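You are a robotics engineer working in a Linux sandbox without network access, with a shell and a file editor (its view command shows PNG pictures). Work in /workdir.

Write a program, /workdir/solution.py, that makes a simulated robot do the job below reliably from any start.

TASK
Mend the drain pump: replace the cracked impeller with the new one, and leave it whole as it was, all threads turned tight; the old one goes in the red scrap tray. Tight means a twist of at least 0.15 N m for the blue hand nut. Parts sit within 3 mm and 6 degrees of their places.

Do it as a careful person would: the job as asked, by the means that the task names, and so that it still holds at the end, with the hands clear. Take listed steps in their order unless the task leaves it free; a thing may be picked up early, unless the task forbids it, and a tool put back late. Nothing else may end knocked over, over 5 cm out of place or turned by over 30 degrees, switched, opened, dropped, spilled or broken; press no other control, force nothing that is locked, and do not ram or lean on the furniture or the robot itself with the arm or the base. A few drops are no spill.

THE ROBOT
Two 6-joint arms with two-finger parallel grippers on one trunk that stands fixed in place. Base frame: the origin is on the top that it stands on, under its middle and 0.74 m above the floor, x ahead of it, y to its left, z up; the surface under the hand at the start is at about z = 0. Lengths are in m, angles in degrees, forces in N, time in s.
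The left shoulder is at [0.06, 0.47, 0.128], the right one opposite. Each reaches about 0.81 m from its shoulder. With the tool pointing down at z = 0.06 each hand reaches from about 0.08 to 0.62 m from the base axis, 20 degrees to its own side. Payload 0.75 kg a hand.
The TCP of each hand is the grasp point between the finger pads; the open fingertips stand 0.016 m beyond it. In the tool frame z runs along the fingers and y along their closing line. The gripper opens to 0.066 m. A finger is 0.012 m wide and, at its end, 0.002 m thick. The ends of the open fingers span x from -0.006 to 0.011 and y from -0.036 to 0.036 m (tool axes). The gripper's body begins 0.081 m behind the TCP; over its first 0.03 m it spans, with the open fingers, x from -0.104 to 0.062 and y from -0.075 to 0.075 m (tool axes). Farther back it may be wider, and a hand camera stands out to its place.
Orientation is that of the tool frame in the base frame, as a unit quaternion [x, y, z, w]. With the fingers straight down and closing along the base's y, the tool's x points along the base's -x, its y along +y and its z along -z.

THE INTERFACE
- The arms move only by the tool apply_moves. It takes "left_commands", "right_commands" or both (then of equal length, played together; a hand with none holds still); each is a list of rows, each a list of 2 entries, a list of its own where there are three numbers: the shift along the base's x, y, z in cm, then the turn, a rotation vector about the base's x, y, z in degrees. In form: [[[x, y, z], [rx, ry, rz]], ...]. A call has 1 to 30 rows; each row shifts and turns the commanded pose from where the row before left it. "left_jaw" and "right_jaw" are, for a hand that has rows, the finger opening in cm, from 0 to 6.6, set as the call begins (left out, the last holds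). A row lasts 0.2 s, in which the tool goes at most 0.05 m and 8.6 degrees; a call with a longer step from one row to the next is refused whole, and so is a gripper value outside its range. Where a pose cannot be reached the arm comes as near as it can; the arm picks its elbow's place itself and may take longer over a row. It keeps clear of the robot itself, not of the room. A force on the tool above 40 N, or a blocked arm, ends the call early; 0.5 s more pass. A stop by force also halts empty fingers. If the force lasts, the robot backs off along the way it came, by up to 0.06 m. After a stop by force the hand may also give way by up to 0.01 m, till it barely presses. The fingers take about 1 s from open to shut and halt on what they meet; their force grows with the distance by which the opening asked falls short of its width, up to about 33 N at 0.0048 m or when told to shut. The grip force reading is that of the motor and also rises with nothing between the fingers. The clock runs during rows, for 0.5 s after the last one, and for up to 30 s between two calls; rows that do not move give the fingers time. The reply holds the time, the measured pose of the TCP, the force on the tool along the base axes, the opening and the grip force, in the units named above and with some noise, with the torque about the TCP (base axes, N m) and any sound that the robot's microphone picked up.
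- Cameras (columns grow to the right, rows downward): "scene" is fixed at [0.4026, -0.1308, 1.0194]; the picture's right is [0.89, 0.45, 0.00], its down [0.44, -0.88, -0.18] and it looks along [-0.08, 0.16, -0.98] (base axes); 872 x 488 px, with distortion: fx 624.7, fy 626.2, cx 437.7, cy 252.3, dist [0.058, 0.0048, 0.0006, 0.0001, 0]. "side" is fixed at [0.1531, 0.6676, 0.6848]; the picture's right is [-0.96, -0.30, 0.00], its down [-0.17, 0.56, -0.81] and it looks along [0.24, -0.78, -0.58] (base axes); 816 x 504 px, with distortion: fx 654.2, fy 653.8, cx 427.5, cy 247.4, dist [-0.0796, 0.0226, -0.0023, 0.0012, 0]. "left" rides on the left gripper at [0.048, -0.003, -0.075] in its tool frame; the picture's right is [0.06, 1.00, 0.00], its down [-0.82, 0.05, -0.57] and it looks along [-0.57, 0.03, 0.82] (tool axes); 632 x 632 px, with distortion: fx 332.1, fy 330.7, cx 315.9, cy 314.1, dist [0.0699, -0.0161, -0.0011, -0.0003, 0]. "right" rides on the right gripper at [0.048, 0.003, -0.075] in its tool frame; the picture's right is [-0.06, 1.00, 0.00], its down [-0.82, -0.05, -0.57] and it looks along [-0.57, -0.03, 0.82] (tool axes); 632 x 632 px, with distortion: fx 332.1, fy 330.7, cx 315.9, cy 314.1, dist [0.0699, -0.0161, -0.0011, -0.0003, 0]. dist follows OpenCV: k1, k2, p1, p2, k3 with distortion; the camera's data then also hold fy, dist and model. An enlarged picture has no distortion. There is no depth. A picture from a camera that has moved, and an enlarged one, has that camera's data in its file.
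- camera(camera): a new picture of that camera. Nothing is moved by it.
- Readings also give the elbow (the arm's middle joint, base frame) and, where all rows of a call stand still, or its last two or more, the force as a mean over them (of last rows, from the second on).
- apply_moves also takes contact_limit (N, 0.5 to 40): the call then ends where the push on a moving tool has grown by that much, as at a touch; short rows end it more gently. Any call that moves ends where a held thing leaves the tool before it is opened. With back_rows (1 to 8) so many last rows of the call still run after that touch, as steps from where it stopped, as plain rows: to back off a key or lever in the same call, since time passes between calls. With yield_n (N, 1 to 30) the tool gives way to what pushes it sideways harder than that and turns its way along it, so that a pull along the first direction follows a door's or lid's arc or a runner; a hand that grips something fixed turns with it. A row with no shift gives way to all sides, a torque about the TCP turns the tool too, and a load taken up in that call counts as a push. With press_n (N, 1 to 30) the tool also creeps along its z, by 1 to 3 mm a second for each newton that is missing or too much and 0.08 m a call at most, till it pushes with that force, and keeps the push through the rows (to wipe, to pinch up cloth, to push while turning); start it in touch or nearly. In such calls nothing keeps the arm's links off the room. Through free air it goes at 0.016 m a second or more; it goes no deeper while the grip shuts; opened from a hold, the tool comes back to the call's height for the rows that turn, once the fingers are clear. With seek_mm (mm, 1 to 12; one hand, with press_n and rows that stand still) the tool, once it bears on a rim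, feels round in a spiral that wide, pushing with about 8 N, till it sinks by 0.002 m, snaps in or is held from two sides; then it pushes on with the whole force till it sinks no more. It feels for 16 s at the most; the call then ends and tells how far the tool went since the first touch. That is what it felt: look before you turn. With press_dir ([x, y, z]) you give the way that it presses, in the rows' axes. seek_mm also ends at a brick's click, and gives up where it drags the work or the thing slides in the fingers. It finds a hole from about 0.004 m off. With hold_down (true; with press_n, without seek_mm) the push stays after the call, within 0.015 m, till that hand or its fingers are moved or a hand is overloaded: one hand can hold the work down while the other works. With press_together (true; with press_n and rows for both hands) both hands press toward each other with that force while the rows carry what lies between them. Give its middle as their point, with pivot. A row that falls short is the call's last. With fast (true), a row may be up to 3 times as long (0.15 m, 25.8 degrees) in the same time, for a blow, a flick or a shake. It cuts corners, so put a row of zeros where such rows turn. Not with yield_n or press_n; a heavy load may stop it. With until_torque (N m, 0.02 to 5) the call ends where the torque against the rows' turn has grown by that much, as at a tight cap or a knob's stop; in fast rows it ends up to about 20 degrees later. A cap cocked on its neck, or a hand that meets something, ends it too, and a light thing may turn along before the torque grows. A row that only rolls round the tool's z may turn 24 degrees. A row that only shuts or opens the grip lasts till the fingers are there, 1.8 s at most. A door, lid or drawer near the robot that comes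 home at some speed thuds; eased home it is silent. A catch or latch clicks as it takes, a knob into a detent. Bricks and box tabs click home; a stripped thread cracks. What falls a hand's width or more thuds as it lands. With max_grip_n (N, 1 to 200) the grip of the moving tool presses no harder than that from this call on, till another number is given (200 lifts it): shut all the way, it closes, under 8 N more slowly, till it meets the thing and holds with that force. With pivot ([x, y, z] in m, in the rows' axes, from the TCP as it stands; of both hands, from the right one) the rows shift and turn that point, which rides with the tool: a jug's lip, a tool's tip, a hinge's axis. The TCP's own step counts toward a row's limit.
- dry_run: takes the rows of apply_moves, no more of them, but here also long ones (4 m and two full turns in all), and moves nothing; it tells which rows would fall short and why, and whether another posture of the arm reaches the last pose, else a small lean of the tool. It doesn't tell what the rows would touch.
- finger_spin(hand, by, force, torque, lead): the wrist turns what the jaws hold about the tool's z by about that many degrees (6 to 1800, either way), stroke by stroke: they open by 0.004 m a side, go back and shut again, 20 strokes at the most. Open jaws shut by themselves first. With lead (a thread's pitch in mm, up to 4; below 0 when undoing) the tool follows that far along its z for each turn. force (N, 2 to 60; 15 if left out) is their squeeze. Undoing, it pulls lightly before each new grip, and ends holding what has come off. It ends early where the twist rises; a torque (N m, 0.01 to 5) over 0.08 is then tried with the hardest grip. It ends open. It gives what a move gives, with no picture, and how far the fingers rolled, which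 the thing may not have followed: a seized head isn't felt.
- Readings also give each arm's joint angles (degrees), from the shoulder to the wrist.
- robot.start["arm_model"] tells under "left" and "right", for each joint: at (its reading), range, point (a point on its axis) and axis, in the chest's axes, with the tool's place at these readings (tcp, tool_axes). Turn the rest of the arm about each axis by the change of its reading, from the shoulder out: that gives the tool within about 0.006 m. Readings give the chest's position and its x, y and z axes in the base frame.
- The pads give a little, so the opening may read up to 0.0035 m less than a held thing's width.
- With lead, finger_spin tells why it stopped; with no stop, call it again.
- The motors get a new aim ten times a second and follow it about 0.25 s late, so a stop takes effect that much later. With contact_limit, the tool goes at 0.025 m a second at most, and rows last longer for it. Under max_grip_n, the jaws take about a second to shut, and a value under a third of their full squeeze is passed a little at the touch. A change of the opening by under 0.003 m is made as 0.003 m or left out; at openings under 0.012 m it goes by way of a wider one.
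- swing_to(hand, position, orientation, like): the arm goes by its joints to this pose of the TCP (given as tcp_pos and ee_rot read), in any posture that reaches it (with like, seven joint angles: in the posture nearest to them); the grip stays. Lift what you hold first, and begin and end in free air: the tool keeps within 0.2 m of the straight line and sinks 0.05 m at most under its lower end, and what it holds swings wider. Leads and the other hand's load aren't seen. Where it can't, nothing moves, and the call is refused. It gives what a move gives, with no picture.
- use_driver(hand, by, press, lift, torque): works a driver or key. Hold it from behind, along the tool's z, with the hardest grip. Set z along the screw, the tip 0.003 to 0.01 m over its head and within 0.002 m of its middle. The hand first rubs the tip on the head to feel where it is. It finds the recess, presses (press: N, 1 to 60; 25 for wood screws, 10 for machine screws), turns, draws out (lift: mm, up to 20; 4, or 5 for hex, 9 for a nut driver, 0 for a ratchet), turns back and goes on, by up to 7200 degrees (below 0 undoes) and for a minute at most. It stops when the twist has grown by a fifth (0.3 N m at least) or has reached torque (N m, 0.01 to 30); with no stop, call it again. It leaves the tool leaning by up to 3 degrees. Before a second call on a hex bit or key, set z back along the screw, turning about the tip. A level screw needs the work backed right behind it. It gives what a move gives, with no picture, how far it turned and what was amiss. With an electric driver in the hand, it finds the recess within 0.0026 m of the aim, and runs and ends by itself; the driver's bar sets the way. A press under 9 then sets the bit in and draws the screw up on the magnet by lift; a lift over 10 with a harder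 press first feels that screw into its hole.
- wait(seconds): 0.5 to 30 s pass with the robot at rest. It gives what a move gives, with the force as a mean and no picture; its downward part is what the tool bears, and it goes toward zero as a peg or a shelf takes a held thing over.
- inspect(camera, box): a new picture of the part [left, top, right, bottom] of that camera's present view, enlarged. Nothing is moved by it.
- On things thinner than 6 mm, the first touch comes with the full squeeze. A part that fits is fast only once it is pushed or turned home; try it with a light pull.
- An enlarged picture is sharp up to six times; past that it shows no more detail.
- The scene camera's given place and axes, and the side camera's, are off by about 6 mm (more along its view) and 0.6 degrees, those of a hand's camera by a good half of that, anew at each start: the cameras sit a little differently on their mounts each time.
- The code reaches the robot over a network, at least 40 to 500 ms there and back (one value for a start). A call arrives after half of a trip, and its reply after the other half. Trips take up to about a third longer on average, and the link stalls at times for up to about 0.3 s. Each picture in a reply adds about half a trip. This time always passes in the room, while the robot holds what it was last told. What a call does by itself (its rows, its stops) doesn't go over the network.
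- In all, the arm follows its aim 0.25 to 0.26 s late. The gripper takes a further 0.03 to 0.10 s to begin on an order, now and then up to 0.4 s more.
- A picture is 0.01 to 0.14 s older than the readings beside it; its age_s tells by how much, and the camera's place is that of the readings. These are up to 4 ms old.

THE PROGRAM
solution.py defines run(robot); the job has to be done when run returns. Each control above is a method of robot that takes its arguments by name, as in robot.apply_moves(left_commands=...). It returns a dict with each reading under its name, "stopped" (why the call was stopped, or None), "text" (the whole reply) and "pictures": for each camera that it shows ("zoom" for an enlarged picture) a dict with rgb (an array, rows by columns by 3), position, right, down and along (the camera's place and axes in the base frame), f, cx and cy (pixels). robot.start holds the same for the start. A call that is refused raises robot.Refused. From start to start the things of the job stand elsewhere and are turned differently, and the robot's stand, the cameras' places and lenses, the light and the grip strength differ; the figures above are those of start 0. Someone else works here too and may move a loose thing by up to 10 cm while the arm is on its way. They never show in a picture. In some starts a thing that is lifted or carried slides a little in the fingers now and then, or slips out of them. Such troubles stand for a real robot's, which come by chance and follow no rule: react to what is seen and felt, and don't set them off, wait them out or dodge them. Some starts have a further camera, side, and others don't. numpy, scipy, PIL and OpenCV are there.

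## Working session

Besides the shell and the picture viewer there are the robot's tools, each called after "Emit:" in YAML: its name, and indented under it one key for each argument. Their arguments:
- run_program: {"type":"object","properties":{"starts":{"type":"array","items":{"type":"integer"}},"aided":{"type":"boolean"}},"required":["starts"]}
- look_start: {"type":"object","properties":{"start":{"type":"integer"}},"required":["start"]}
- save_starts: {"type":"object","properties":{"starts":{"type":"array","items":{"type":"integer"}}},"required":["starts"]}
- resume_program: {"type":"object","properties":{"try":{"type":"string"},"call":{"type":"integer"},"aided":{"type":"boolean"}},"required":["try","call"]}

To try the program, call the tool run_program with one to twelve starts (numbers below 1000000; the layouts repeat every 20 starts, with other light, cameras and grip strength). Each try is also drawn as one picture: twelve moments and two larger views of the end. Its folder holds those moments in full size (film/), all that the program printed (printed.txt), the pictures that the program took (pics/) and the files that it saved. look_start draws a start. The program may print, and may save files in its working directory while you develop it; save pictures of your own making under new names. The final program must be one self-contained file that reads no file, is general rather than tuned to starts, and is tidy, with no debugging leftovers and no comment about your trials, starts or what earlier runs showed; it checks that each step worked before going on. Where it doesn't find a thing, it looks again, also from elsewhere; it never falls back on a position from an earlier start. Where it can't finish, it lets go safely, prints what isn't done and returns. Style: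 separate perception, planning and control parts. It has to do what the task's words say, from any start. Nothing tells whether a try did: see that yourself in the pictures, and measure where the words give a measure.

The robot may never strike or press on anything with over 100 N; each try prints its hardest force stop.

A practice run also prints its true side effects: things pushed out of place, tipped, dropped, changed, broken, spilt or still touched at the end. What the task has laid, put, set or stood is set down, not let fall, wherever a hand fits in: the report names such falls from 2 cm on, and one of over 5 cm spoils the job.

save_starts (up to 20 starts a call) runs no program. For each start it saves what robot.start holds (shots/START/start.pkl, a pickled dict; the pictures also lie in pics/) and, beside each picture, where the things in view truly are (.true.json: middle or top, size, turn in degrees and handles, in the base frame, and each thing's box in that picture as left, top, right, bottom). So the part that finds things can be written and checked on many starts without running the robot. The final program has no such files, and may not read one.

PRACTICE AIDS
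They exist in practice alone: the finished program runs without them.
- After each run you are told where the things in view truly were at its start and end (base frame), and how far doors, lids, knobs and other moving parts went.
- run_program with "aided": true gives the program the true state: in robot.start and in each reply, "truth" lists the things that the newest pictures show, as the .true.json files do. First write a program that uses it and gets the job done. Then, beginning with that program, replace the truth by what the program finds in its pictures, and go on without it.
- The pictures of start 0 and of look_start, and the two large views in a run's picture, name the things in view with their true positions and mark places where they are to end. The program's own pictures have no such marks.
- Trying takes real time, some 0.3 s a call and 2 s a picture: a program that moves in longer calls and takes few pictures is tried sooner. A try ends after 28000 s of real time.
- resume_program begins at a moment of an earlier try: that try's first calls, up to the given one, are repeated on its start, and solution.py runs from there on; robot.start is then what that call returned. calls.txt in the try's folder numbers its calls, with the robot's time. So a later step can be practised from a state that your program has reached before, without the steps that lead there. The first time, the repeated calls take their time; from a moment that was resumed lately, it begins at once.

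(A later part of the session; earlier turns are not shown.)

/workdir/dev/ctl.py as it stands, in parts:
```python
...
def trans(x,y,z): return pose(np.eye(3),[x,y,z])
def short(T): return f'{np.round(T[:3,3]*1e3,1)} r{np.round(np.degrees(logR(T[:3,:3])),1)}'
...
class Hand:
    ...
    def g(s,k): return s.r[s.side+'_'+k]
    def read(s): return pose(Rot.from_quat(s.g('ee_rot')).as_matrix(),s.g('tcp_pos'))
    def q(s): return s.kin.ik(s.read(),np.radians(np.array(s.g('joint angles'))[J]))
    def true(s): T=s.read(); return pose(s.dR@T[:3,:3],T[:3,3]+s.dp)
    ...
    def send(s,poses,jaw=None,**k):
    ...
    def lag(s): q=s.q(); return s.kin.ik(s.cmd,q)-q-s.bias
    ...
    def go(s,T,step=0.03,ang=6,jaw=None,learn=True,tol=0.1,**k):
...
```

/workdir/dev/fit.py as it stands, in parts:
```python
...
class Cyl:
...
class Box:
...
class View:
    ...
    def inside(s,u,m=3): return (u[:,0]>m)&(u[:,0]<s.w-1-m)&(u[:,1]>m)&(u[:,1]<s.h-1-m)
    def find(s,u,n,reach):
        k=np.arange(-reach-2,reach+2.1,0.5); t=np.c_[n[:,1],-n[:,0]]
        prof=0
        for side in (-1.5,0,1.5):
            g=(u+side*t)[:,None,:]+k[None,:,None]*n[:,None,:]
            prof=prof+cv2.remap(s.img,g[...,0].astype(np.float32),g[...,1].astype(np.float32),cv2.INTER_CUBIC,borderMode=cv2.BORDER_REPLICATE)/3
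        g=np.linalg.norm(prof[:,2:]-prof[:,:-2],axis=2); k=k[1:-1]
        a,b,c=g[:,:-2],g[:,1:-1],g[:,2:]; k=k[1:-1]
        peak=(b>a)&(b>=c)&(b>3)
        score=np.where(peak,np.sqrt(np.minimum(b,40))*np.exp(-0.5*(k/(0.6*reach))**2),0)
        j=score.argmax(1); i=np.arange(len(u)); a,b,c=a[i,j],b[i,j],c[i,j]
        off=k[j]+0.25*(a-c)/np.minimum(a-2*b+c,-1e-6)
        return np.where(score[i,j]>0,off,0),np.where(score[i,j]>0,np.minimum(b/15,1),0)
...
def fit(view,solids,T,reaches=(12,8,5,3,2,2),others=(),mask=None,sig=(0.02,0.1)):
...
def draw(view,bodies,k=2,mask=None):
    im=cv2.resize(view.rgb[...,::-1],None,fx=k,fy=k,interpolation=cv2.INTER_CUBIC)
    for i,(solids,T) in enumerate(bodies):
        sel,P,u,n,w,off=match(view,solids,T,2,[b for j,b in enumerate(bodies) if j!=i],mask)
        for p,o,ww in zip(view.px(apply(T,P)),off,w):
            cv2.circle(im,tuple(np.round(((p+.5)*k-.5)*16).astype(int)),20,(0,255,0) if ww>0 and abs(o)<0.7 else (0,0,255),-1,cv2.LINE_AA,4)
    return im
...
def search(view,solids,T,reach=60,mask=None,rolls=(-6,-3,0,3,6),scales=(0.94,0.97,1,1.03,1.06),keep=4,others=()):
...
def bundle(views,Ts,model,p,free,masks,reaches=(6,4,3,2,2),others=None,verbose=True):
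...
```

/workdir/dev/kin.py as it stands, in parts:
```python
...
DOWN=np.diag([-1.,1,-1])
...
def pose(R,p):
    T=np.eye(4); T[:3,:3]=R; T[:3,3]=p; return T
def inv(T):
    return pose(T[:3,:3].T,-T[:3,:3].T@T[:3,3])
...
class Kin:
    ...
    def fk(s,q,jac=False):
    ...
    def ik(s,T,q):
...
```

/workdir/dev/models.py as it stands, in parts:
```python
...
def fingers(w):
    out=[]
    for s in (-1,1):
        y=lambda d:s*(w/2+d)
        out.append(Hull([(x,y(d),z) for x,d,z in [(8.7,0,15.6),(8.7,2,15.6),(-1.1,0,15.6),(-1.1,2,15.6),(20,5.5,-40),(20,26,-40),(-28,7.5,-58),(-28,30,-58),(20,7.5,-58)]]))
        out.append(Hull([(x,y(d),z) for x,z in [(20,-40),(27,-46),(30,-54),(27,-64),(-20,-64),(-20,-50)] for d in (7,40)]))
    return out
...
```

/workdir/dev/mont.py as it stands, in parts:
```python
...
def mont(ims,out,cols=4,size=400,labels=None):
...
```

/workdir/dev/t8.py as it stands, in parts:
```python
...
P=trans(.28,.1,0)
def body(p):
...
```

View /workdir/v/m.png

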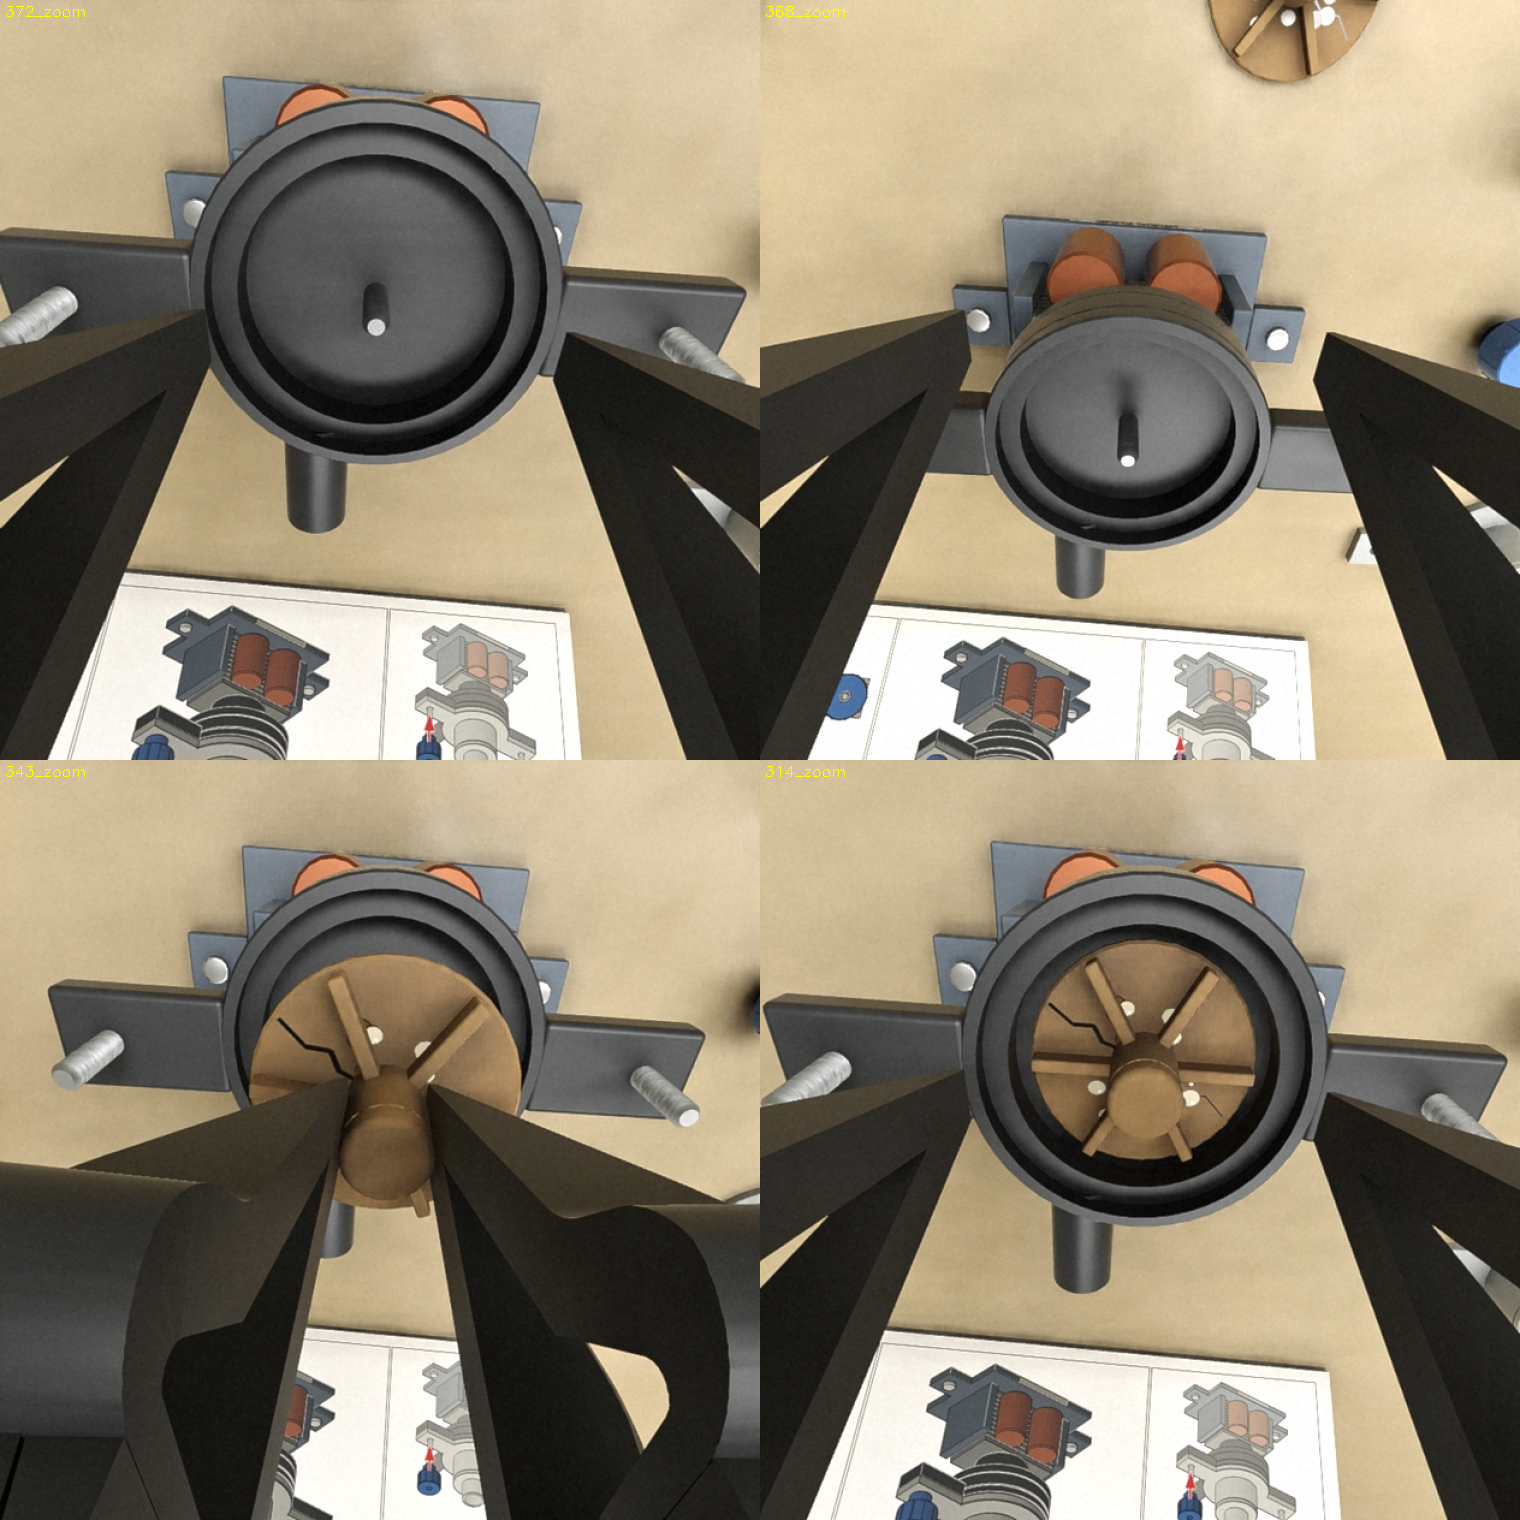

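```bash
cd /workdir; python3 - <<'E'
s=open('dev/fit.py').read()
s=s.replace("    def find(s,u,n,reach):\n","    def find(s,u,n,reach):\n        if len(u)==0: return np.zeros(0),np.zeros(0)\n")
open('dev/fit.py','w').write(s)
E
cat > dev/t9.py <<'E'
import sys; sys.path.insert(0,'/workdir/dev')
from t8 import *
p.update(ri=36.5,rl=31,ey=79,ez0=86,ez1=92.8,str=1.9,sz=118.5,cr=11.5,cz=46,cx=-28,hr=3,htr=1.85,hz=98.3,bz=6,scz=8.5)
def prep(E):
    return [View(l['pic']) for l in E],[[(fingers(l['r']['left_gripper_width']*1e3),inv(l['eye']))] for l in E]
def sieve(p,z=0): return [Cyl(p['vr'],z,z+p['vt'],n=120),Cyl(p['kr'],z+p['kz0'],z+p['kz'],edges='t',n=70),Cyl(p['kr']-1,z+3,z+p['kz0'],edges='')]
def imp(p,z=0):
    return [Cyl(p['ir'],z,z+p['it'],n=90),Cyl(p['ur'],z+p['it']+4,z+p['uz']-1,edges='s'),Cyl(p['utr'],z+p['uz']-1,z+p['uz'],edges='t',n=40)]
p.update(vr=35.5,vt=4,kr=16.5,kz0=26,kz=30,ir=25.5,it=2,ur=7.5,utr=7,uz=27,iz=78)
out=[]
E=[l for l in L if l['tag']=='sieve']; V,oth=prep(E); Ts=[inv(l['cam'])@P for l in E]; m=lambda p: body(p)+sieve(p,88)
p,Ts=bundle(V,Ts,m,p,['vr','vt','kr','kz','str','sz','ez1','ez0','bz','by','bx','lx','ly','scz','cz'],[None]*9,(10,8,6,4,3,2,2),oth); out+=[draw(V[i],[(m(p),Ts[i])]+oth[i]) for i in (3,)]
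E=[l for l in L if l['tag']=='old']; V,oth=prep(E); Ts=[inv(l['cam'])@P for l in E]; m=lambda p: body(p)+imp(p,78)
p,Ts=bundle(V,Ts,m,p,['ir','it','ur','utr','uz','str','sz','ez1','ez0','bz','by','bx','lx','ly','scz','cz'],[None]*9,(10,8,6,4,3,2,2),oth); out+=[draw(V[i],[(m(p),Ts[i])]+oth[i]) for i in (1,)]
E=[l for l in L if l['tag']=='sieve parked']; V,oth=prep(E); Ts=[search(v,sieve(p),inv(l['cam'])@trans(.274,.339,0),30,others=o)[0] for l,v,o in zip(E,V,oth)]
p2,Ts=bundle(V,Ts,sieve,p,['vt','kr','kz'],[None]*9,(6,4,3,2,2),oth); out+=[draw(V[i],[(sieve(p2),Ts[i])]+oth[i]) for i in (1,)]
for T,l in zip(Ts,E): print(short(l['cam']@T))
L0=pickle.load(open(f'/workdir/runs/010_start5/log.pkl','rb'))['log']
def cover(p,z=0): return [Cyl(p['fr'],z,z+p['ft'],n=130),Box(-p['fx'],p['fx'],-p['fy'],p['fy'],z,z+p['ft']),Cyl(p['dr'],z+5,z+p['dz'],edges='ts',n=90),Cyl(p['tr'],z+35,z+p['tz'],hole=p['th'],edges='tsh',n=56)]+[Cyl(p['hole'],z+p['ft'],z+p['ft'],y=s*66,edges='t',n=24) for s in (-1,1)]
p.update(fr=40,ft=5,fx=12,fy=79,dr=24.35,dz=35.8,tr=13.35,tz=53.8,th=10.8,hole=3.8)
E=[l for l in L+L0 if l['tag'] in('cover held','cover parked','cover')]; V,oth=prep(E); 
Ts=[]
for l,v,o in zip(E,V,oth):
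    T0=inv(l['cam'])@trans(.404,.314,0) if l['tag']=='cover parked' else inv(l['cam'])@P@trans(0,0,.094) if l['tag']=='cover' else inv(l['eye'])@pose(DOWN,[0,0,0.052])
    Ts.append(search(v,cover(p),T0,30,others=o)[0])
p2,Ts=bundle(V,Ts,cover,p,['fr','ft','fx','fy','dr','dz','tr','tz','th','hole'],[None]*9,(6,4,3,2,2),oth); out+=[draw(V[i],[(cover(p2),Ts[i])]+oth[i]) for i in (2,)]
for T,l in zip(Ts,E): print(l['tag'],short(l['cam']@T),short(pose(DOWN,Z)@l['eye']@T))
mont(out,'/workdir/v/m.png',2,800)
E
python3 dev/t9.py
```

```text
med|r| 0.165 in 0.96 vr=35.30(0.03) vt=4.44(0.10) kr=16.48(0.03) kz=29.45(0.13) str=1.97(0.04) sz=118.29(0.11) ez1=92.52(0.11) ez0=86.23(0.20) bz=1.00(1.22) by=51.09(0.28) bx=40.09(0.08) lx=11.54(0.10) ly=72.24(0.10) scz=8.76(0.34) cz=46.04(0.69)
med|r| 0.217 in 0.92 ir=26.43(0.02) it=3.54(0.09) ur=8.00(0.06) utr=7.79(0.04) uz=26.57(0.11) str=1.93(0.06) sz=118.38(0.12) ez1=92.64(0.10) ez0=86.19(0.16) bz=3.27(0.43) by=50.63(0.11) bx=40.21(0.06) lx=11.59(0.08) ly=72.27(0.08) scz=9.02(0.25) cz=46.17(0.28)
med|r| 0.24 in 0.87 vt=5.24(0.19) kr=16.42(0.04) kz=31.05(0.21)
[274.3 340.1   1.1] r[ 0.7 -0.3 -5. ]
[272.1 340.1   2.8] r[-0.2  0.1 10. ]
[271.8 340.4   2.4] r[  0.2  -0.2 -26.9]
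med|r| 0.196 in 0.89 fr=39.87(0.73) ft=5.91(0.18) fx=11.82(0.22) fy=78.66(1.44) dr=24.31(0.45) dz=36.57(0.69) tr=13.33(0.25) tz=54.14(1.00) th=10.83(0.20) hole=3.80(2.24)
cover held [280.7  99.7  94. ] r[0.2 0.1 0.5] [ -0.3   0.1 -51.7] r[0.2 0.2 0.1]
cover held [279.3  99.8 127.6] r[0.3 0.1 0.6] [ -0.2   0.1 -51.7] r[0.2 0.  0.1]
cover held [278.2 100.7 173.9] r[0.4 0.4 0.1] [ -0.2   0.1 -51.7] r[0.2 0.  0.1]
cover parked [405.5 314.    1.1] r[ 0.2 -0.   0.2] [   1.2    3.1 -137.2] r[1.5 0.6 0.5]
cover [279.9 100.   94.1] r[ 0.  0. -0.] [  1.2  -1.  -98.7] r[-0.3 -0.3  0.2]
cover [279.9 100.2  94. ] r[0.3 0.1 0.1] [  0.5   0.9 -51.8] r[-0.1 -0.2  0.3]
```

View /workdir/v/m.png

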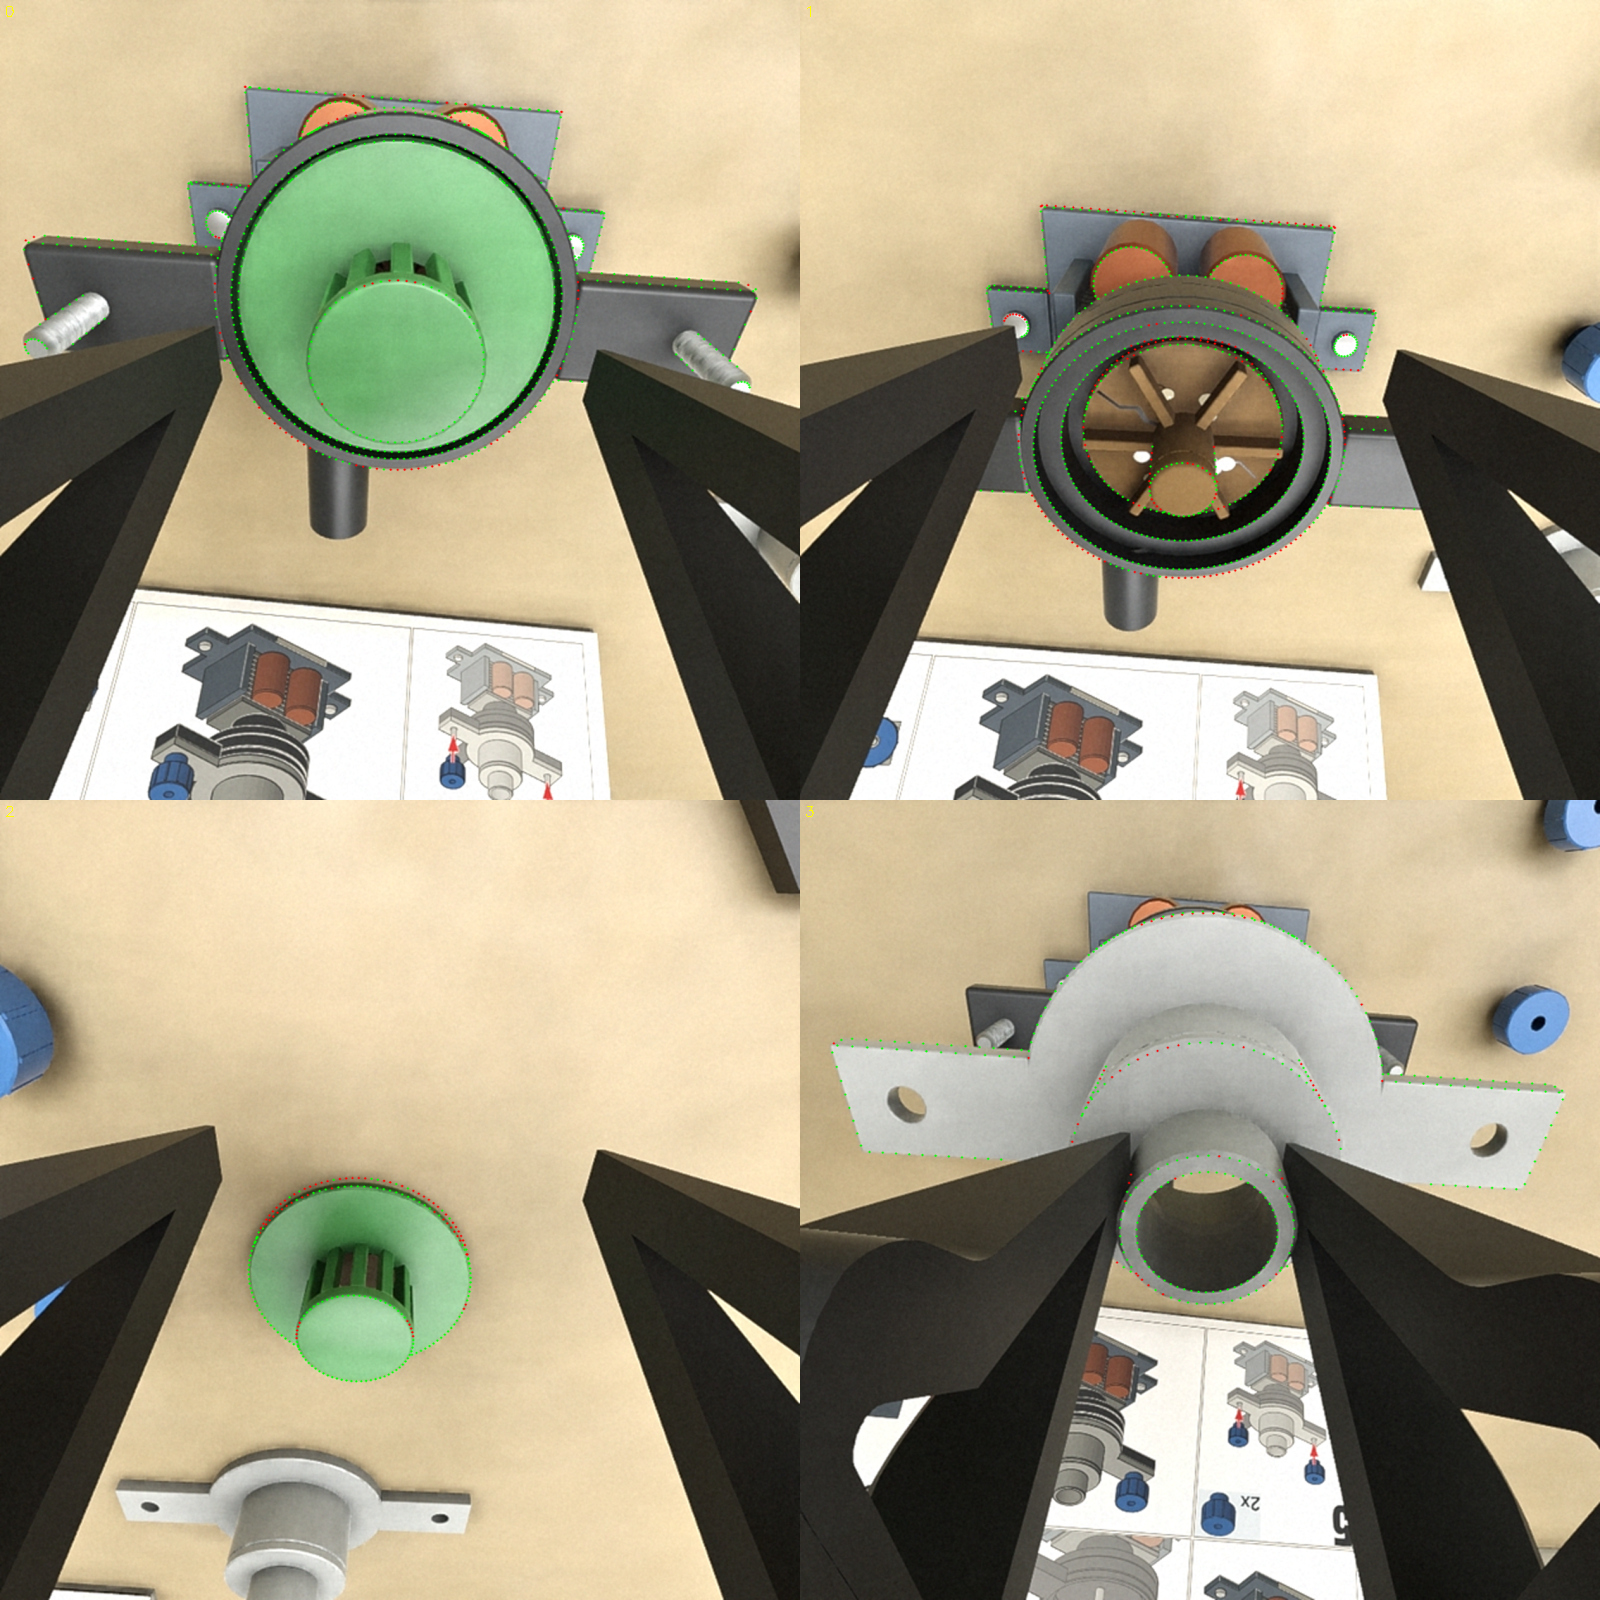

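```bash
cd /workdir; cat > solution.py <<'E'
import sys; sys.path.insert(0,'/workdir/dev')
from ctl import *
def run(robot):
    L=Hand(robot,'left'); R=Hand(robot,'right')
    R.go(pose(DOWN,[0.25,-0.3,0.3])); out=[]
    rng=np.random.default_rng(1)
    for p in ([0.2,0.25,0.2],[0.28,0.1,0.2],[0.33,-0.04,0.2]):
        L.go(pose(DOWN,p)); q0=L.kin.ik(L.cmd,L.q()); rec=[]
        A=np.radians([0.12,0.35,0.25,0.15,0.2,0.2]); qc=q0.copy()
        for s in [1]*12+[-1]*14+[0,0]+[1]*12:
            qc=qc+s*A; L.send([L.kin.fk(qc)]); rec.append((L.kin.ik(L.cmd,qc),L.q(),L.g('contact_force')))
        dit=[]
        for k in range(6):
            off=rng.uniform(-1,1,6)*2*np.radians([0.3,1.5,0.8,0.3,0.5,0.3])
            amp=np.linspace(2.0,0.6,20)*(-1)**np.arange(20)
            L.send([L.kin.fk(q0+off)]*3+[L.kin.fk(q0+a*np.radians([0.2,1.3,0.7,0.2,0.4,0.2])) for a in amp]+[L.kin.fk(q0)])
            dit.append((L.kin.ik(L.cmd,q0),L.q(),L.read()[:3,3]-L.cmd[:3,3]))
        out.append((rec,dit))
    pickle.dump(out,open('fr.pkl','wb'))
E
```

```text
(no output)
```

Emit:
run_program:
  starts: [5,6]

```text
start 5: the program ran to its end; ended at 254 s after 148 calls; force stops 0; side effects: none; picture: runs/013_start5/film.png
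truly, at the start (base frame, m): new impeller middle [0.169, -0.043, 0.014], turned -121.0 degrees; fluff sieve middle [0.28, 0.1, 0.103], turned -90.0 degrees; pump cover middle [0.28, 0.1, 0.121], turned -90.0 degrees; blue hand nut middle [0.28, 0.166, 0.113], turned -90.0 degrees; blue hand nut middle [0.28, 0.034, 0.113], turned -90.0 degrees; red scrap tray top [0.28, -0.24, 0.003], turned -90.0 degrees; red scrap tray middle [0.28, -0.24, 0.018], turned -90.0 degrees; leaflet middle [0.571, 0.014, 0.133], turned -95.0 degrees
truly, at the end (base frame, m): new impeller middle [0.169, -0.043, 0.014], turned -121.0 degrees; fluff sieve middle [0.28, 0.1, 0.103], turned -90.0 degrees; pump cover middle [0.28, 0.1, 0.121], turned -90.0 degrees; blue hand nut middle [0.28, 0.166, 0.113], turned -90.0 degrees; blue hand nut middle [0.28, 0.034, 0.113], turned -90.0 degrees; red scrap tray top [0.28, -0.24, 0.003], turned -90.0 degrees; leaflet middle [0.571, 0.014, 0.133], turned -95.0 degrees; red scrap tray middle [0.28, -0.24, 0.018], turned -90.0 degrees
left eye 1.0 [-2.99 -2.06  0.3 ]
right eye 1.0 [-1.59 -0.76  7.1 ]

start 6: the program ran to its end; ended at 278 s after 148 calls; force stops 0; side effects: none; picture: runs/013_start6/film.png
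truly, at the start (base frame, m): new impeller middle [0.237, -0.052, 0.014], turned 159.0 degrees; fluff sieve middle [0.33, 0.0, 0.103], turned -90.0 degrees; pump cover middle [0.33, 0.0, 0.121], turned -90.0 degrees; blue hand nut middle [0.33, 0.066, 0.113], turned -90.0 degrees; blue hand nut middle [0.33, -0.066, 0.113], turned -90.0 degrees; red scrap tray top [0.439, -0.184, 0.003], turned -97.0 degrees; red scrap tray middle [0.439, -0.184, 0.018], turned -97.0 degrees; leaflet middle [0.677, 0.112, 0.133], turned -88.0 degrees
truly, at the end (base frame, m): new impeller middle [0.237, -0.052, 0.014], turned 159.0 degrees; fluff sieve middle [0.33, 0.0, 0.103], turned -90.0 degrees; pump cover middle [0.33, 0.0, 0.121], turned -90.0 degrees; blue hand nut middle [0.33, 0.066, 0.113], turned -90.0 degrees; blue hand nut middle [0.33, -0.066, 0.113], turned -90.0 degrees; red scrap tray top [0.439, -0.184, 0.003], turned -97.0 degrees; red scrap tray middle [0.439, -0.184, 0.018], turned -97.0 degrees; leaflet middle [0.677, 0.112, 0.133], turned -88.0 degrees
left eye 1.0 [ 3.15  0.74 -3.15]
right eye 0.95 [ 1.61  0.58 -1.1 ]
```

```bash
cd /workdir; cat dev/plot.py; python3 - <<'E'
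import sys; sys.path.insert(0,'dev')
from ctl import *
im=np.full((1200,1500,3),255,np.uint8)
for a,run in enumerate(('013_start5','013_start6')):
  for b,(rec,dit) in enumerate(pickle.load(open(f'runs/{run}/fr.pkl','rb'))):
    c=np.degrees([r[0] for r in rec]); q=np.degrees([r[1] for r in rec]); lag=c-q
    for j in range(6):
        x0,y0=j*250+5,(a*3+b)*200+100; k=[150,40,70,150,70,150][j]
        cv2.line(im,(x0,y0),(x0+240,y0),(200,200,200)); 
        for s in (-.5,.5): cv2.line(im,(x0,int(y0-s*k)),(x0+240,int(y0-s*k)),(230,230,230))
        pts=np.c_[x0+np.arange(len(lag))*6,y0-k*(lag[:,j]-(-.7 if j==4 else 0))].astype(np.int32); cv2.polylines(im,[pts],False,(0,0,255)); [cv2.circle(im,tuple(p),2,(255,0,0),-1) for p in pts]
    d=np.degrees([x[0]-x[1] for x in dit]); print(run,b,'dither lag mean',d.mean(0),'sd',d.std(0),'xyz sd',np.std([x[2] for x in dit],0)*1e3)
cv2.imwrite('v/m.png',im)
E
```

```text
import numpy as np, cv2
COL=[(200,0,0),(0,0,220),(0,150,0),(0,140,220),(150,0,150),(0,0,0)]
def plot(series,title='',w=600,h=300,line=True):
    im=np.full((h,w,3),255,np.uint8)
    X=np.concatenate([np.asarray(s[0],float) for s in series]);Y=np.concatenate([np.asarray(s[1],float) for s in series])
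    x0,x1,y0,y1=X.min(),X.max()+1e-9,Y.min(),Y.max()+1e-9
    f=lambda x,y:(int(45+(x-x0)/(x1-x0)*(w-55)),int(h-20-(y-y0)/(y1-y0)*(h-40)))
    for t in np.linspace(0,1,5):
        y=y0+t*(y1-y0); cv2.line(im,f(x0,y),f(x1,y),(220,220,220)); cv2.putText(im,f'{y:.2f}',(0,f(x0,y)[1]+4),0,.4,(0,0,0))
        x=x0+t*(x1-x0); cv2.putText(im,f'{x:.1f}',(f(x,y0)[0]-15,h-4),0,.4,(0,0,0))
    for s,c in zip(series,COL*5):
        p=[f(x,y) for x,y in zip(s[0],s[1])]
        for i,a in enumerate(p):
            cv2.circle(im,a,2,c,-1)
            if line and i: cv2.line(im,p[i-1],a,c)
    cv2.putText(im,title,(60,14),0,.5,(0,0,0)); return im
def grid(ims,cols,out='/workdir/v/m.png'):
    while len(ims)%cols: ims.append(np.full_like(ims[0],255))
    cv2.imwrite(out,np.vstack([np.hstack(ims[i:i+cols]) for i in range(0,len(ims),cols)]))
013_start5 0 dither lag mean [ 0.05  0.41  0.26  0.06 -1.02  0.26] sd [0.13 0.07 0.13 0.06 0.13 0.22] xyz sd [0.16 0.81 0.47]
013_start5 1 dither lag mean [-0.07 -0.15 -0.28  0.08 -0.38 -0.12] sd [0.11 0.08 0.23 0.07 0.19 0.19] xyz sd [0.76 0.53 1.32]
013_start5 2 dither lag mean [ 0.11  3.69 -8.64  0.17  4.19  0.24] sd [0.14 1.4  2.7  0.07 1.55 0.18] xyz sd [1.26 0.89 8.03]
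013_start6 0 dither lag mean [ 0.05  0.68  0.5   0.   -1.38 -0.05] sd [0.06 0.05 0.1  0.04 0.12 0.05] xyz sd [0.22 0.16 0.62]
013_start6 1 dither lag mean [ 0.03 -0.18 -0.17  0.03 -0.52  0.07] sd [0.13 0.1  0.12 0.01 0.12 0.13] xyz sd [0.81 0.68 0.64]
013_start6 2 dither lag mean [ 0.13  4.85 -9.42  0.19  4.92  0.18] sd [0.14 2.47 3.28 0.09 2.04 0.25] xyz sd [ 1.34  1.25 10.8 ]
```

View /workdir/v/m.png

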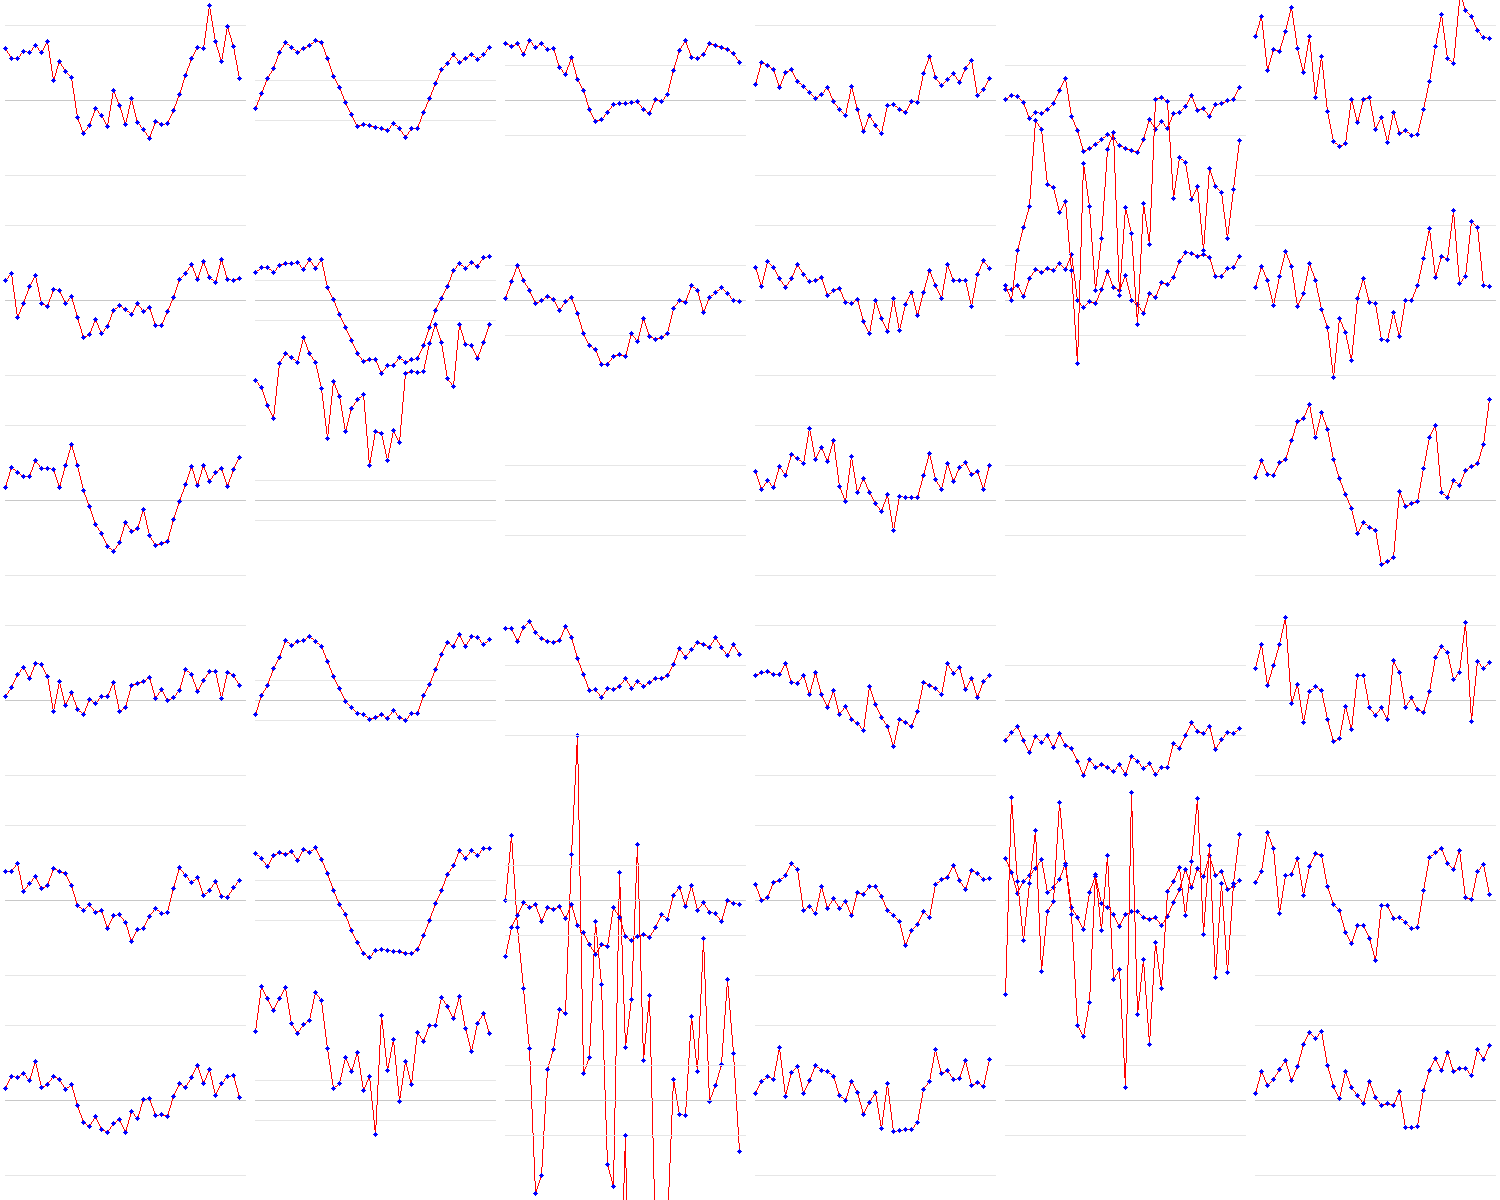

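```bash
cd /workdir; cat > dev/lay.py <<'E'
import json,glob,numpy as np
def layout(k):
    D={}
    for f in sorted(glob.glob(f'/workdir/shots/{k}/pics/*.true.json')):
        for t in json.load(open(f))['things']:
            if 'centre' in t: D.setdefault(t['name'],t)
    return D
if __name__=='__main__':
  for k in range(20):
    D=layout(k); d=lambda p:'%.2f/%.2f'%(np.hypot(p[0]-.06,p[1]-.47),np.hypot(p[0]-.06,p[1]+.47))
    P=np.array(D['pump cover']['centre'][:2]); I=D.get('new impeller',{}).get('centre',[9,9])[:2]; T=D['red scrap tray']; F=D.get('leaflet',dict(centre=[9,9],yaw=0))
    print(k,'pump',P,d(P),'nutR',d(P-[0,.066]),'| imp',I,d(I),'rel',np.round((I-P)*1e3),'| tray',T['centre'][:2],T['yaw'],d(T['centre']),'| leaf',F['centre'][:2],F['yaw'],len(glob.glob(f'/workdir/shots/{k}/pics/*side.png')))
E
python3 dev/lay.py; python3 - <<'E'
import pickle,numpy as np
np.set_printoptions(precision=3,suppress=True,linewidth=200)
s=pickle.load(open('/workdir/shots/5/start.pkl','rb')); m=s['arm_model']['left']
for k,v in m.items(): print(k,np.array(v).tolist())
for k in range(20):
    s=pickle.load(open(f'/workdir/shots/{k}/start.pkl','rb')); p=s['pictures']['scene']; print(k,np.array(p['position']),np.array(p['along']),np.array(p['right']),round(p['f']),p['rgb'].shape,s['left_tcp_pos'],s['chest position'])
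E
```

```text
0 pump [0.33 0.05] 0.50/0.59 nutR 0.56/0.53 | imp [0.47, -0.011] 0.63/0.62 rel [140. -61.] | tray [0.441, -0.142] -90.0 0.72/0.50 | leaf [9, 9] 0 1
1 pump [0.33 0.05] 0.50/0.59 nutR 0.56/0.53 | imp [0.227, -0.075] 0.57/0.43 rel [-103. -125.] | tray [0.417, -0.151] 41.0 0.72/0.48 | leaf [9, 9] 0 1
2 pump [0.28 0.05] 0.47/0.56 nutR 0.53/0.50 | imp [0.097, -0.111] 0.58/0.36 rel [-183. -161.] | tray [0.28, -0.29] -90.0 0.79/0.28 | leaf [0.66, 0.094] -88.0 1
3 pump [0.28 0.1 ] 0.43/0.61 nutR 0.49/0.55 | imp [0.179, 0.103] 0.39/0.59 rel [-101.    3.] | tray [0.232, -0.122] 74.0 0.62/0.39 | leaf [0.611, 0.158] -102.0 1
4 pump [0.33 0.05] 0.50/0.59 nutR 0.56/0.53 | imp [0.406, -0.033] 0.61/0.56 rel [ 76. -83.] | tray [0.261, -0.156] 116.0 0.66/0.37 | leaf [0.604, 0.085] -87.0 1
5 pump [0.28 0.1 ] 0.43/0.61 nutR 0.49/0.55 | imp [0.169, -0.043] 0.52/0.44 rel [-111. -143.] | tray [0.28, -0.24] -90.0 0.74/0.32 | leaf [0.571, 0.014] -95.0 1
6 pump [0.33 0.  ] 0.54/0.54 nutR 0.60/0.49 | imp [0.237, -0.052] 0.55/0.45 rel [-93. -52.] | tray [0.439, -0.184] -97.0 0.76/0.47 | leaf [0.677, 0.112] -88.0 1
7 pump [0.28 0.1 ] 0.43/0.61 nutR 0.49/0.55 | imp [0.409, 0.072] 0.53/0.64 rel [129. -28.] | tray [0.28, -0.24] -90.0 0.74/0.32 | leaf [0.596, 0.177] -95.0 1
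8 pump [0.23 0.1 ] 0.41/0.59 nutR 0.47/0.53 | imp [0.1, 0.106] 0.37/0.58 rel [-130.    6.] | tray [0.23, -0.24] -90.0 0.73/0.29 | leaf [0.48, 0.2] -104.0 1
9 pump [0.28 0.1 ] 0.43/0.61 nutR 0.49/0.55 | imp [0.292, -0.039] 0.56/0.49 rel [  12. -139.] | tray [0.28, -0.24] -90.0 0.74/0.32 | leaf [0.607, 0.159] -101.0 1
10 pump [0.28 0.1 ] 0.43/0.61 nutR 0.49/0.55 | imp [0.391, 0.104] 0.49/0.66 rel [111.   4.] | tray [0.28, -0.24] -90.0 0.74/0.32 | leaf [0.605, -0.023] -97.0 1
11 pump [0.28 0.1 ] 0.43/0.61 nutR 0.49/0.55 | imp [0.155, 0.133] 0.35/0.61 rel [-125.   33.] | tray [0.28, -0.24] -90.0 0.74/0.32 | leaf [0.62, -0.031] -79.0 1
12 pump [0.28 0.1 ] 0.43/0.61 nutR 0.49/0.55 | imp [0.127, 0.081] 0.39/0.56 rel [-153.  -19.] | tray [0.28, -0.24] -90.0 0.74/0.32 | leaf [0.526, 0.021] -108.0 1
13 pump [0.28 0.1 ] 0.43/0.61 nutR 0.49/0.55 | imp [0.322, -0.026] 0.56/0.52 rel [  42. -126.] | tray [0.28, -0.24] -90.0 0.74/0.32 | leaf [0.565, -0.02] -85.0 1
14 pump [0.18 0.1 ] 0.39/0.58 nutR 0.45/0.52 | imp [0.152, -0.047] 0.53/0.43 rel [ -28. -147.] | tray [0.18, -0.24] -90.0 0.72/0.26 | leaf [0.512, 0.081] -78.0 1
15 pump [0.33 0.05] 0.50/0.59 nutR 0.56/0.53 | imp [0.322, -0.166] 0.69/0.40 rel [  -8. -216.] | tray [0.33, -0.29] -90.0 0.81/0.32 | leaf [0.617, 0.112] -110.0 1
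16 pump [0.28 0.05] 0.47/0.56 nutR 0.53/0.50 | imp [0.301, -0.085] 0.61/0.45 rel [  21. -135.] | tray [0.331, -0.247] 138.0 0.77/0.35 | leaf [0.57, 0.105] -86.0 1
17 pump [0.23 0.1 ] 0.41/0.59 nutR 0.47/0.53 | imp [0.305, -0.084] 0.61/0.46 rel [  75. -184.] | tray [0.23, -0.24] -90.0 0.73/0.29 | leaf [0.549, 0.016] -72.0 1
18 pump [0.33 0.1 ] 0.46/0.63 nutR 0.51/0.57 | imp [0.431, 0.03] 0.58/0.62 rel [101. -70.] | tray [0.33, -0.111] -6.0 0.64/0.45 | leaf [0.674, 0.188] -76.0 1
19 pump [0.28 0.1 ] 0.43/0.61 nutR 0.49/0.55 | imp [0.303, 0.23] 0.34/0.74 rel [ 23. 130.] | tray [0.28, -0.24] -90.0 0.74/0.32 | leaf [0.513, 0.214] -78.0 1
at [59.84, 14.0, 0.01, 57.79, -0.01, 108.83, 59.75]
range [[-175.0, 175.0], [-104.0, 70.0], [0.0, 0.0], [2.0, 178.0], [-175.0, 175.0], [-105.0, 126.0], [-175.0, 175.0]]
point [[0.06, 0.47, -0.048], [0.06, 0.47, 0.0], [0.06, 0.47, 0.0], [0.1255, 0.3573, 0.2767], [0.2209, 0.193, 0.3392], [0.2686, 0.1109, 0.3705], [0.2681, 0.1119, 0.2658]]
axis [[0.0, 0.0, -1.0], [0.8646, 0.5024, 0.0], [0.0, 0.0, 0.0], [0.8646, 0.5024, 0.0], [-0.4772, 0.8213, -0.3126], [0.8646, 0.5024, 0.0001], [0.0053, -0.0094, 0.9999]]
slides [False, False, False, False, False, False, False]
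tcp [0.2677, 0.1128, 0.1708]
tool_axes [[-1.0, 0.0008, 0.0045], [0.0009, 1.0, 0.0094], [-0.0045, 0.0094, -0.9999]]
0 [ 0.403 -0.131  1.019] [-0.082  0.164 -0.983] [0.893 0.449 0.   ] 625 (488, 872, 3) [0.2677, 0.1133, 0.2979] [-0.0, 0.0, 0.1279]
1 [-0.091 -0.096  1.326] [ 0.293  0.043 -0.955] [ 0.146 -0.989  0.   ] 664 (488, 872, 3) [0.267, 0.1143, 0.2984] [-0.0001, 0.0, 0.1279]
2 [-0.289 -0.119  1.405] [ 0.369  0.036 -0.929] [ 0.098 -0.995  0.   ] 664 (488, 872, 3) [0.2836, 0.0629, 0.2977] [0.0001, -0.0002, 0.128]
3 [0.094 0.263 1.072] [ 0.156 -0.141 -0.978] [-0.671 -0.742  0.   ] 664 (488, 872, 3) [0.3003, 0.1893, 0.3327] [-0.0001, 0.0002, 0.1282]
4 [-0.034 -0.062  0.988] [ 0.329  0.06  -0.943] [ 0.179 -0.984  0.   ] 620 (488, 872, 3) [0.2711, 0.1037, 0.2984] [0.0, -0.0001, 0.128]
5 [-0.039  0.023  1.032] [ 0.218 -0.072 -0.973] [-0.314 -0.95   0.   ] 664 (488, 872, 3) [0.2676, 0.1127, 0.299] [0.0, -0.0, 0.1279]
6 [-0.067 -0.014  1.018] [ 0.37   0.018 -0.929] [ 0.048 -0.999  0.   ] 602 (488, 872, 3) [0.2823, 0.0679, 0.2982] [-0.0, -0.0003, 0.1281]
7 [-0.052  0.047  1.04 ] [ 0.338 -0.026 -0.941] [-0.078 -0.997  0.   ] 664 (488, 872, 3) [0.3022, 0.1851, 0.2986] [0.0001, -0.0001, 0.128]
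8 [ 0.236 -0.319  1.161] [-0.06   0.314 -0.947] [0.982 0.187 0.   ] 590 (488, 872, 3) [0.287, 0.2086, 0.2994] [0.0001, 0.0001, 0.1279]
9 [ 0.44  -0.1    1.084] [-0.225  0.217 -0.95 ] [0.695 0.719 0.   ] 625 (488, 872, 3) [0.2626, 0.1237, 0.2987] [0.0001, -0.0, 0.1281]
10 [ 0.179 -0.157  1.385] [ 0.037  0.113 -0.993] [ 0.951 -0.311  0.   ] 664 (488, 872, 3) [0.3133, 0.1669, 0.2988] [-0.0, -0.0002, 0.128]
11 [0.011 0.06  1.026] [ 0.213 -0.131 -0.968] [-0.524 -0.852  0.   ] 478 (488, 872, 3) [0.2973, 0.1938, 0.3292] [-0.0, 0.0001, 0.128]
12 [-0.061 -0.08   1.038] [ 0.327  0.136 -0.935] [ 0.383 -0.924  0.   ] 664 (488, 872, 3) [0.2909, 0.2034, 0.3336] [0.0, -0.0001, 0.1279]
13 [-0.143 -0.27   1.26 ] [ 0.298  0.213 -0.93 ] [ 0.582 -0.813  0.   ] 664 (488, 872, 3) [0.2649, 0.1185, 0.2978] [0.0001, -0.0001, 0.1279]
14 [ 0.017 -0.327  0.972] [ 0.139  0.335 -0.932] [ 0.924 -0.382  0.   ] 480 (488, 872, 3) [0.2644, 0.1202, 0.2987] [0.0002, 0.0001, 0.128]
15 [ 0.45  -0.097  1.095] [-0.149  0.157 -0.976] [0.726 0.688 0.   ] 530 (488, 872, 3) [0.2778, 0.0848, 0.2979] [-0.0001, -0.0, 0.128]
16 [-0.197 -0.198  1.315] [ 0.377  0.155 -0.913] [ 0.38  -0.925  0.   ] 664 (488, 872, 3) [0.2827, 0.0644, 0.2973] [-0.0, -0.0, 0.128]
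17 [ 0.06  -0.116  1.005] [ 0.115  0.06  -0.992] [ 0.465 -0.885  0.   ] 507 (488, 872, 3) [0.2718, 0.1008, 0.2982] [0.0001, -0.0001, 0.1278]
18 [0.121 0.167 0.987] [ 0.243 -0.153 -0.958] [-0.532 -0.847  0.   ] 664 (488, 872, 3) [0.3059, 0.1793, 0.2991] [-0.0001, -0.0001, 0.1278]
19 [-0.059  0.091  1.009] [ 0.287 -0.13  -0.949] [-0.413 -0.911  0.   ] 664 (488, 872, 3) [0.3022, 0.1856, 0.2988] [0.0, 0.0001, 0.128]
```

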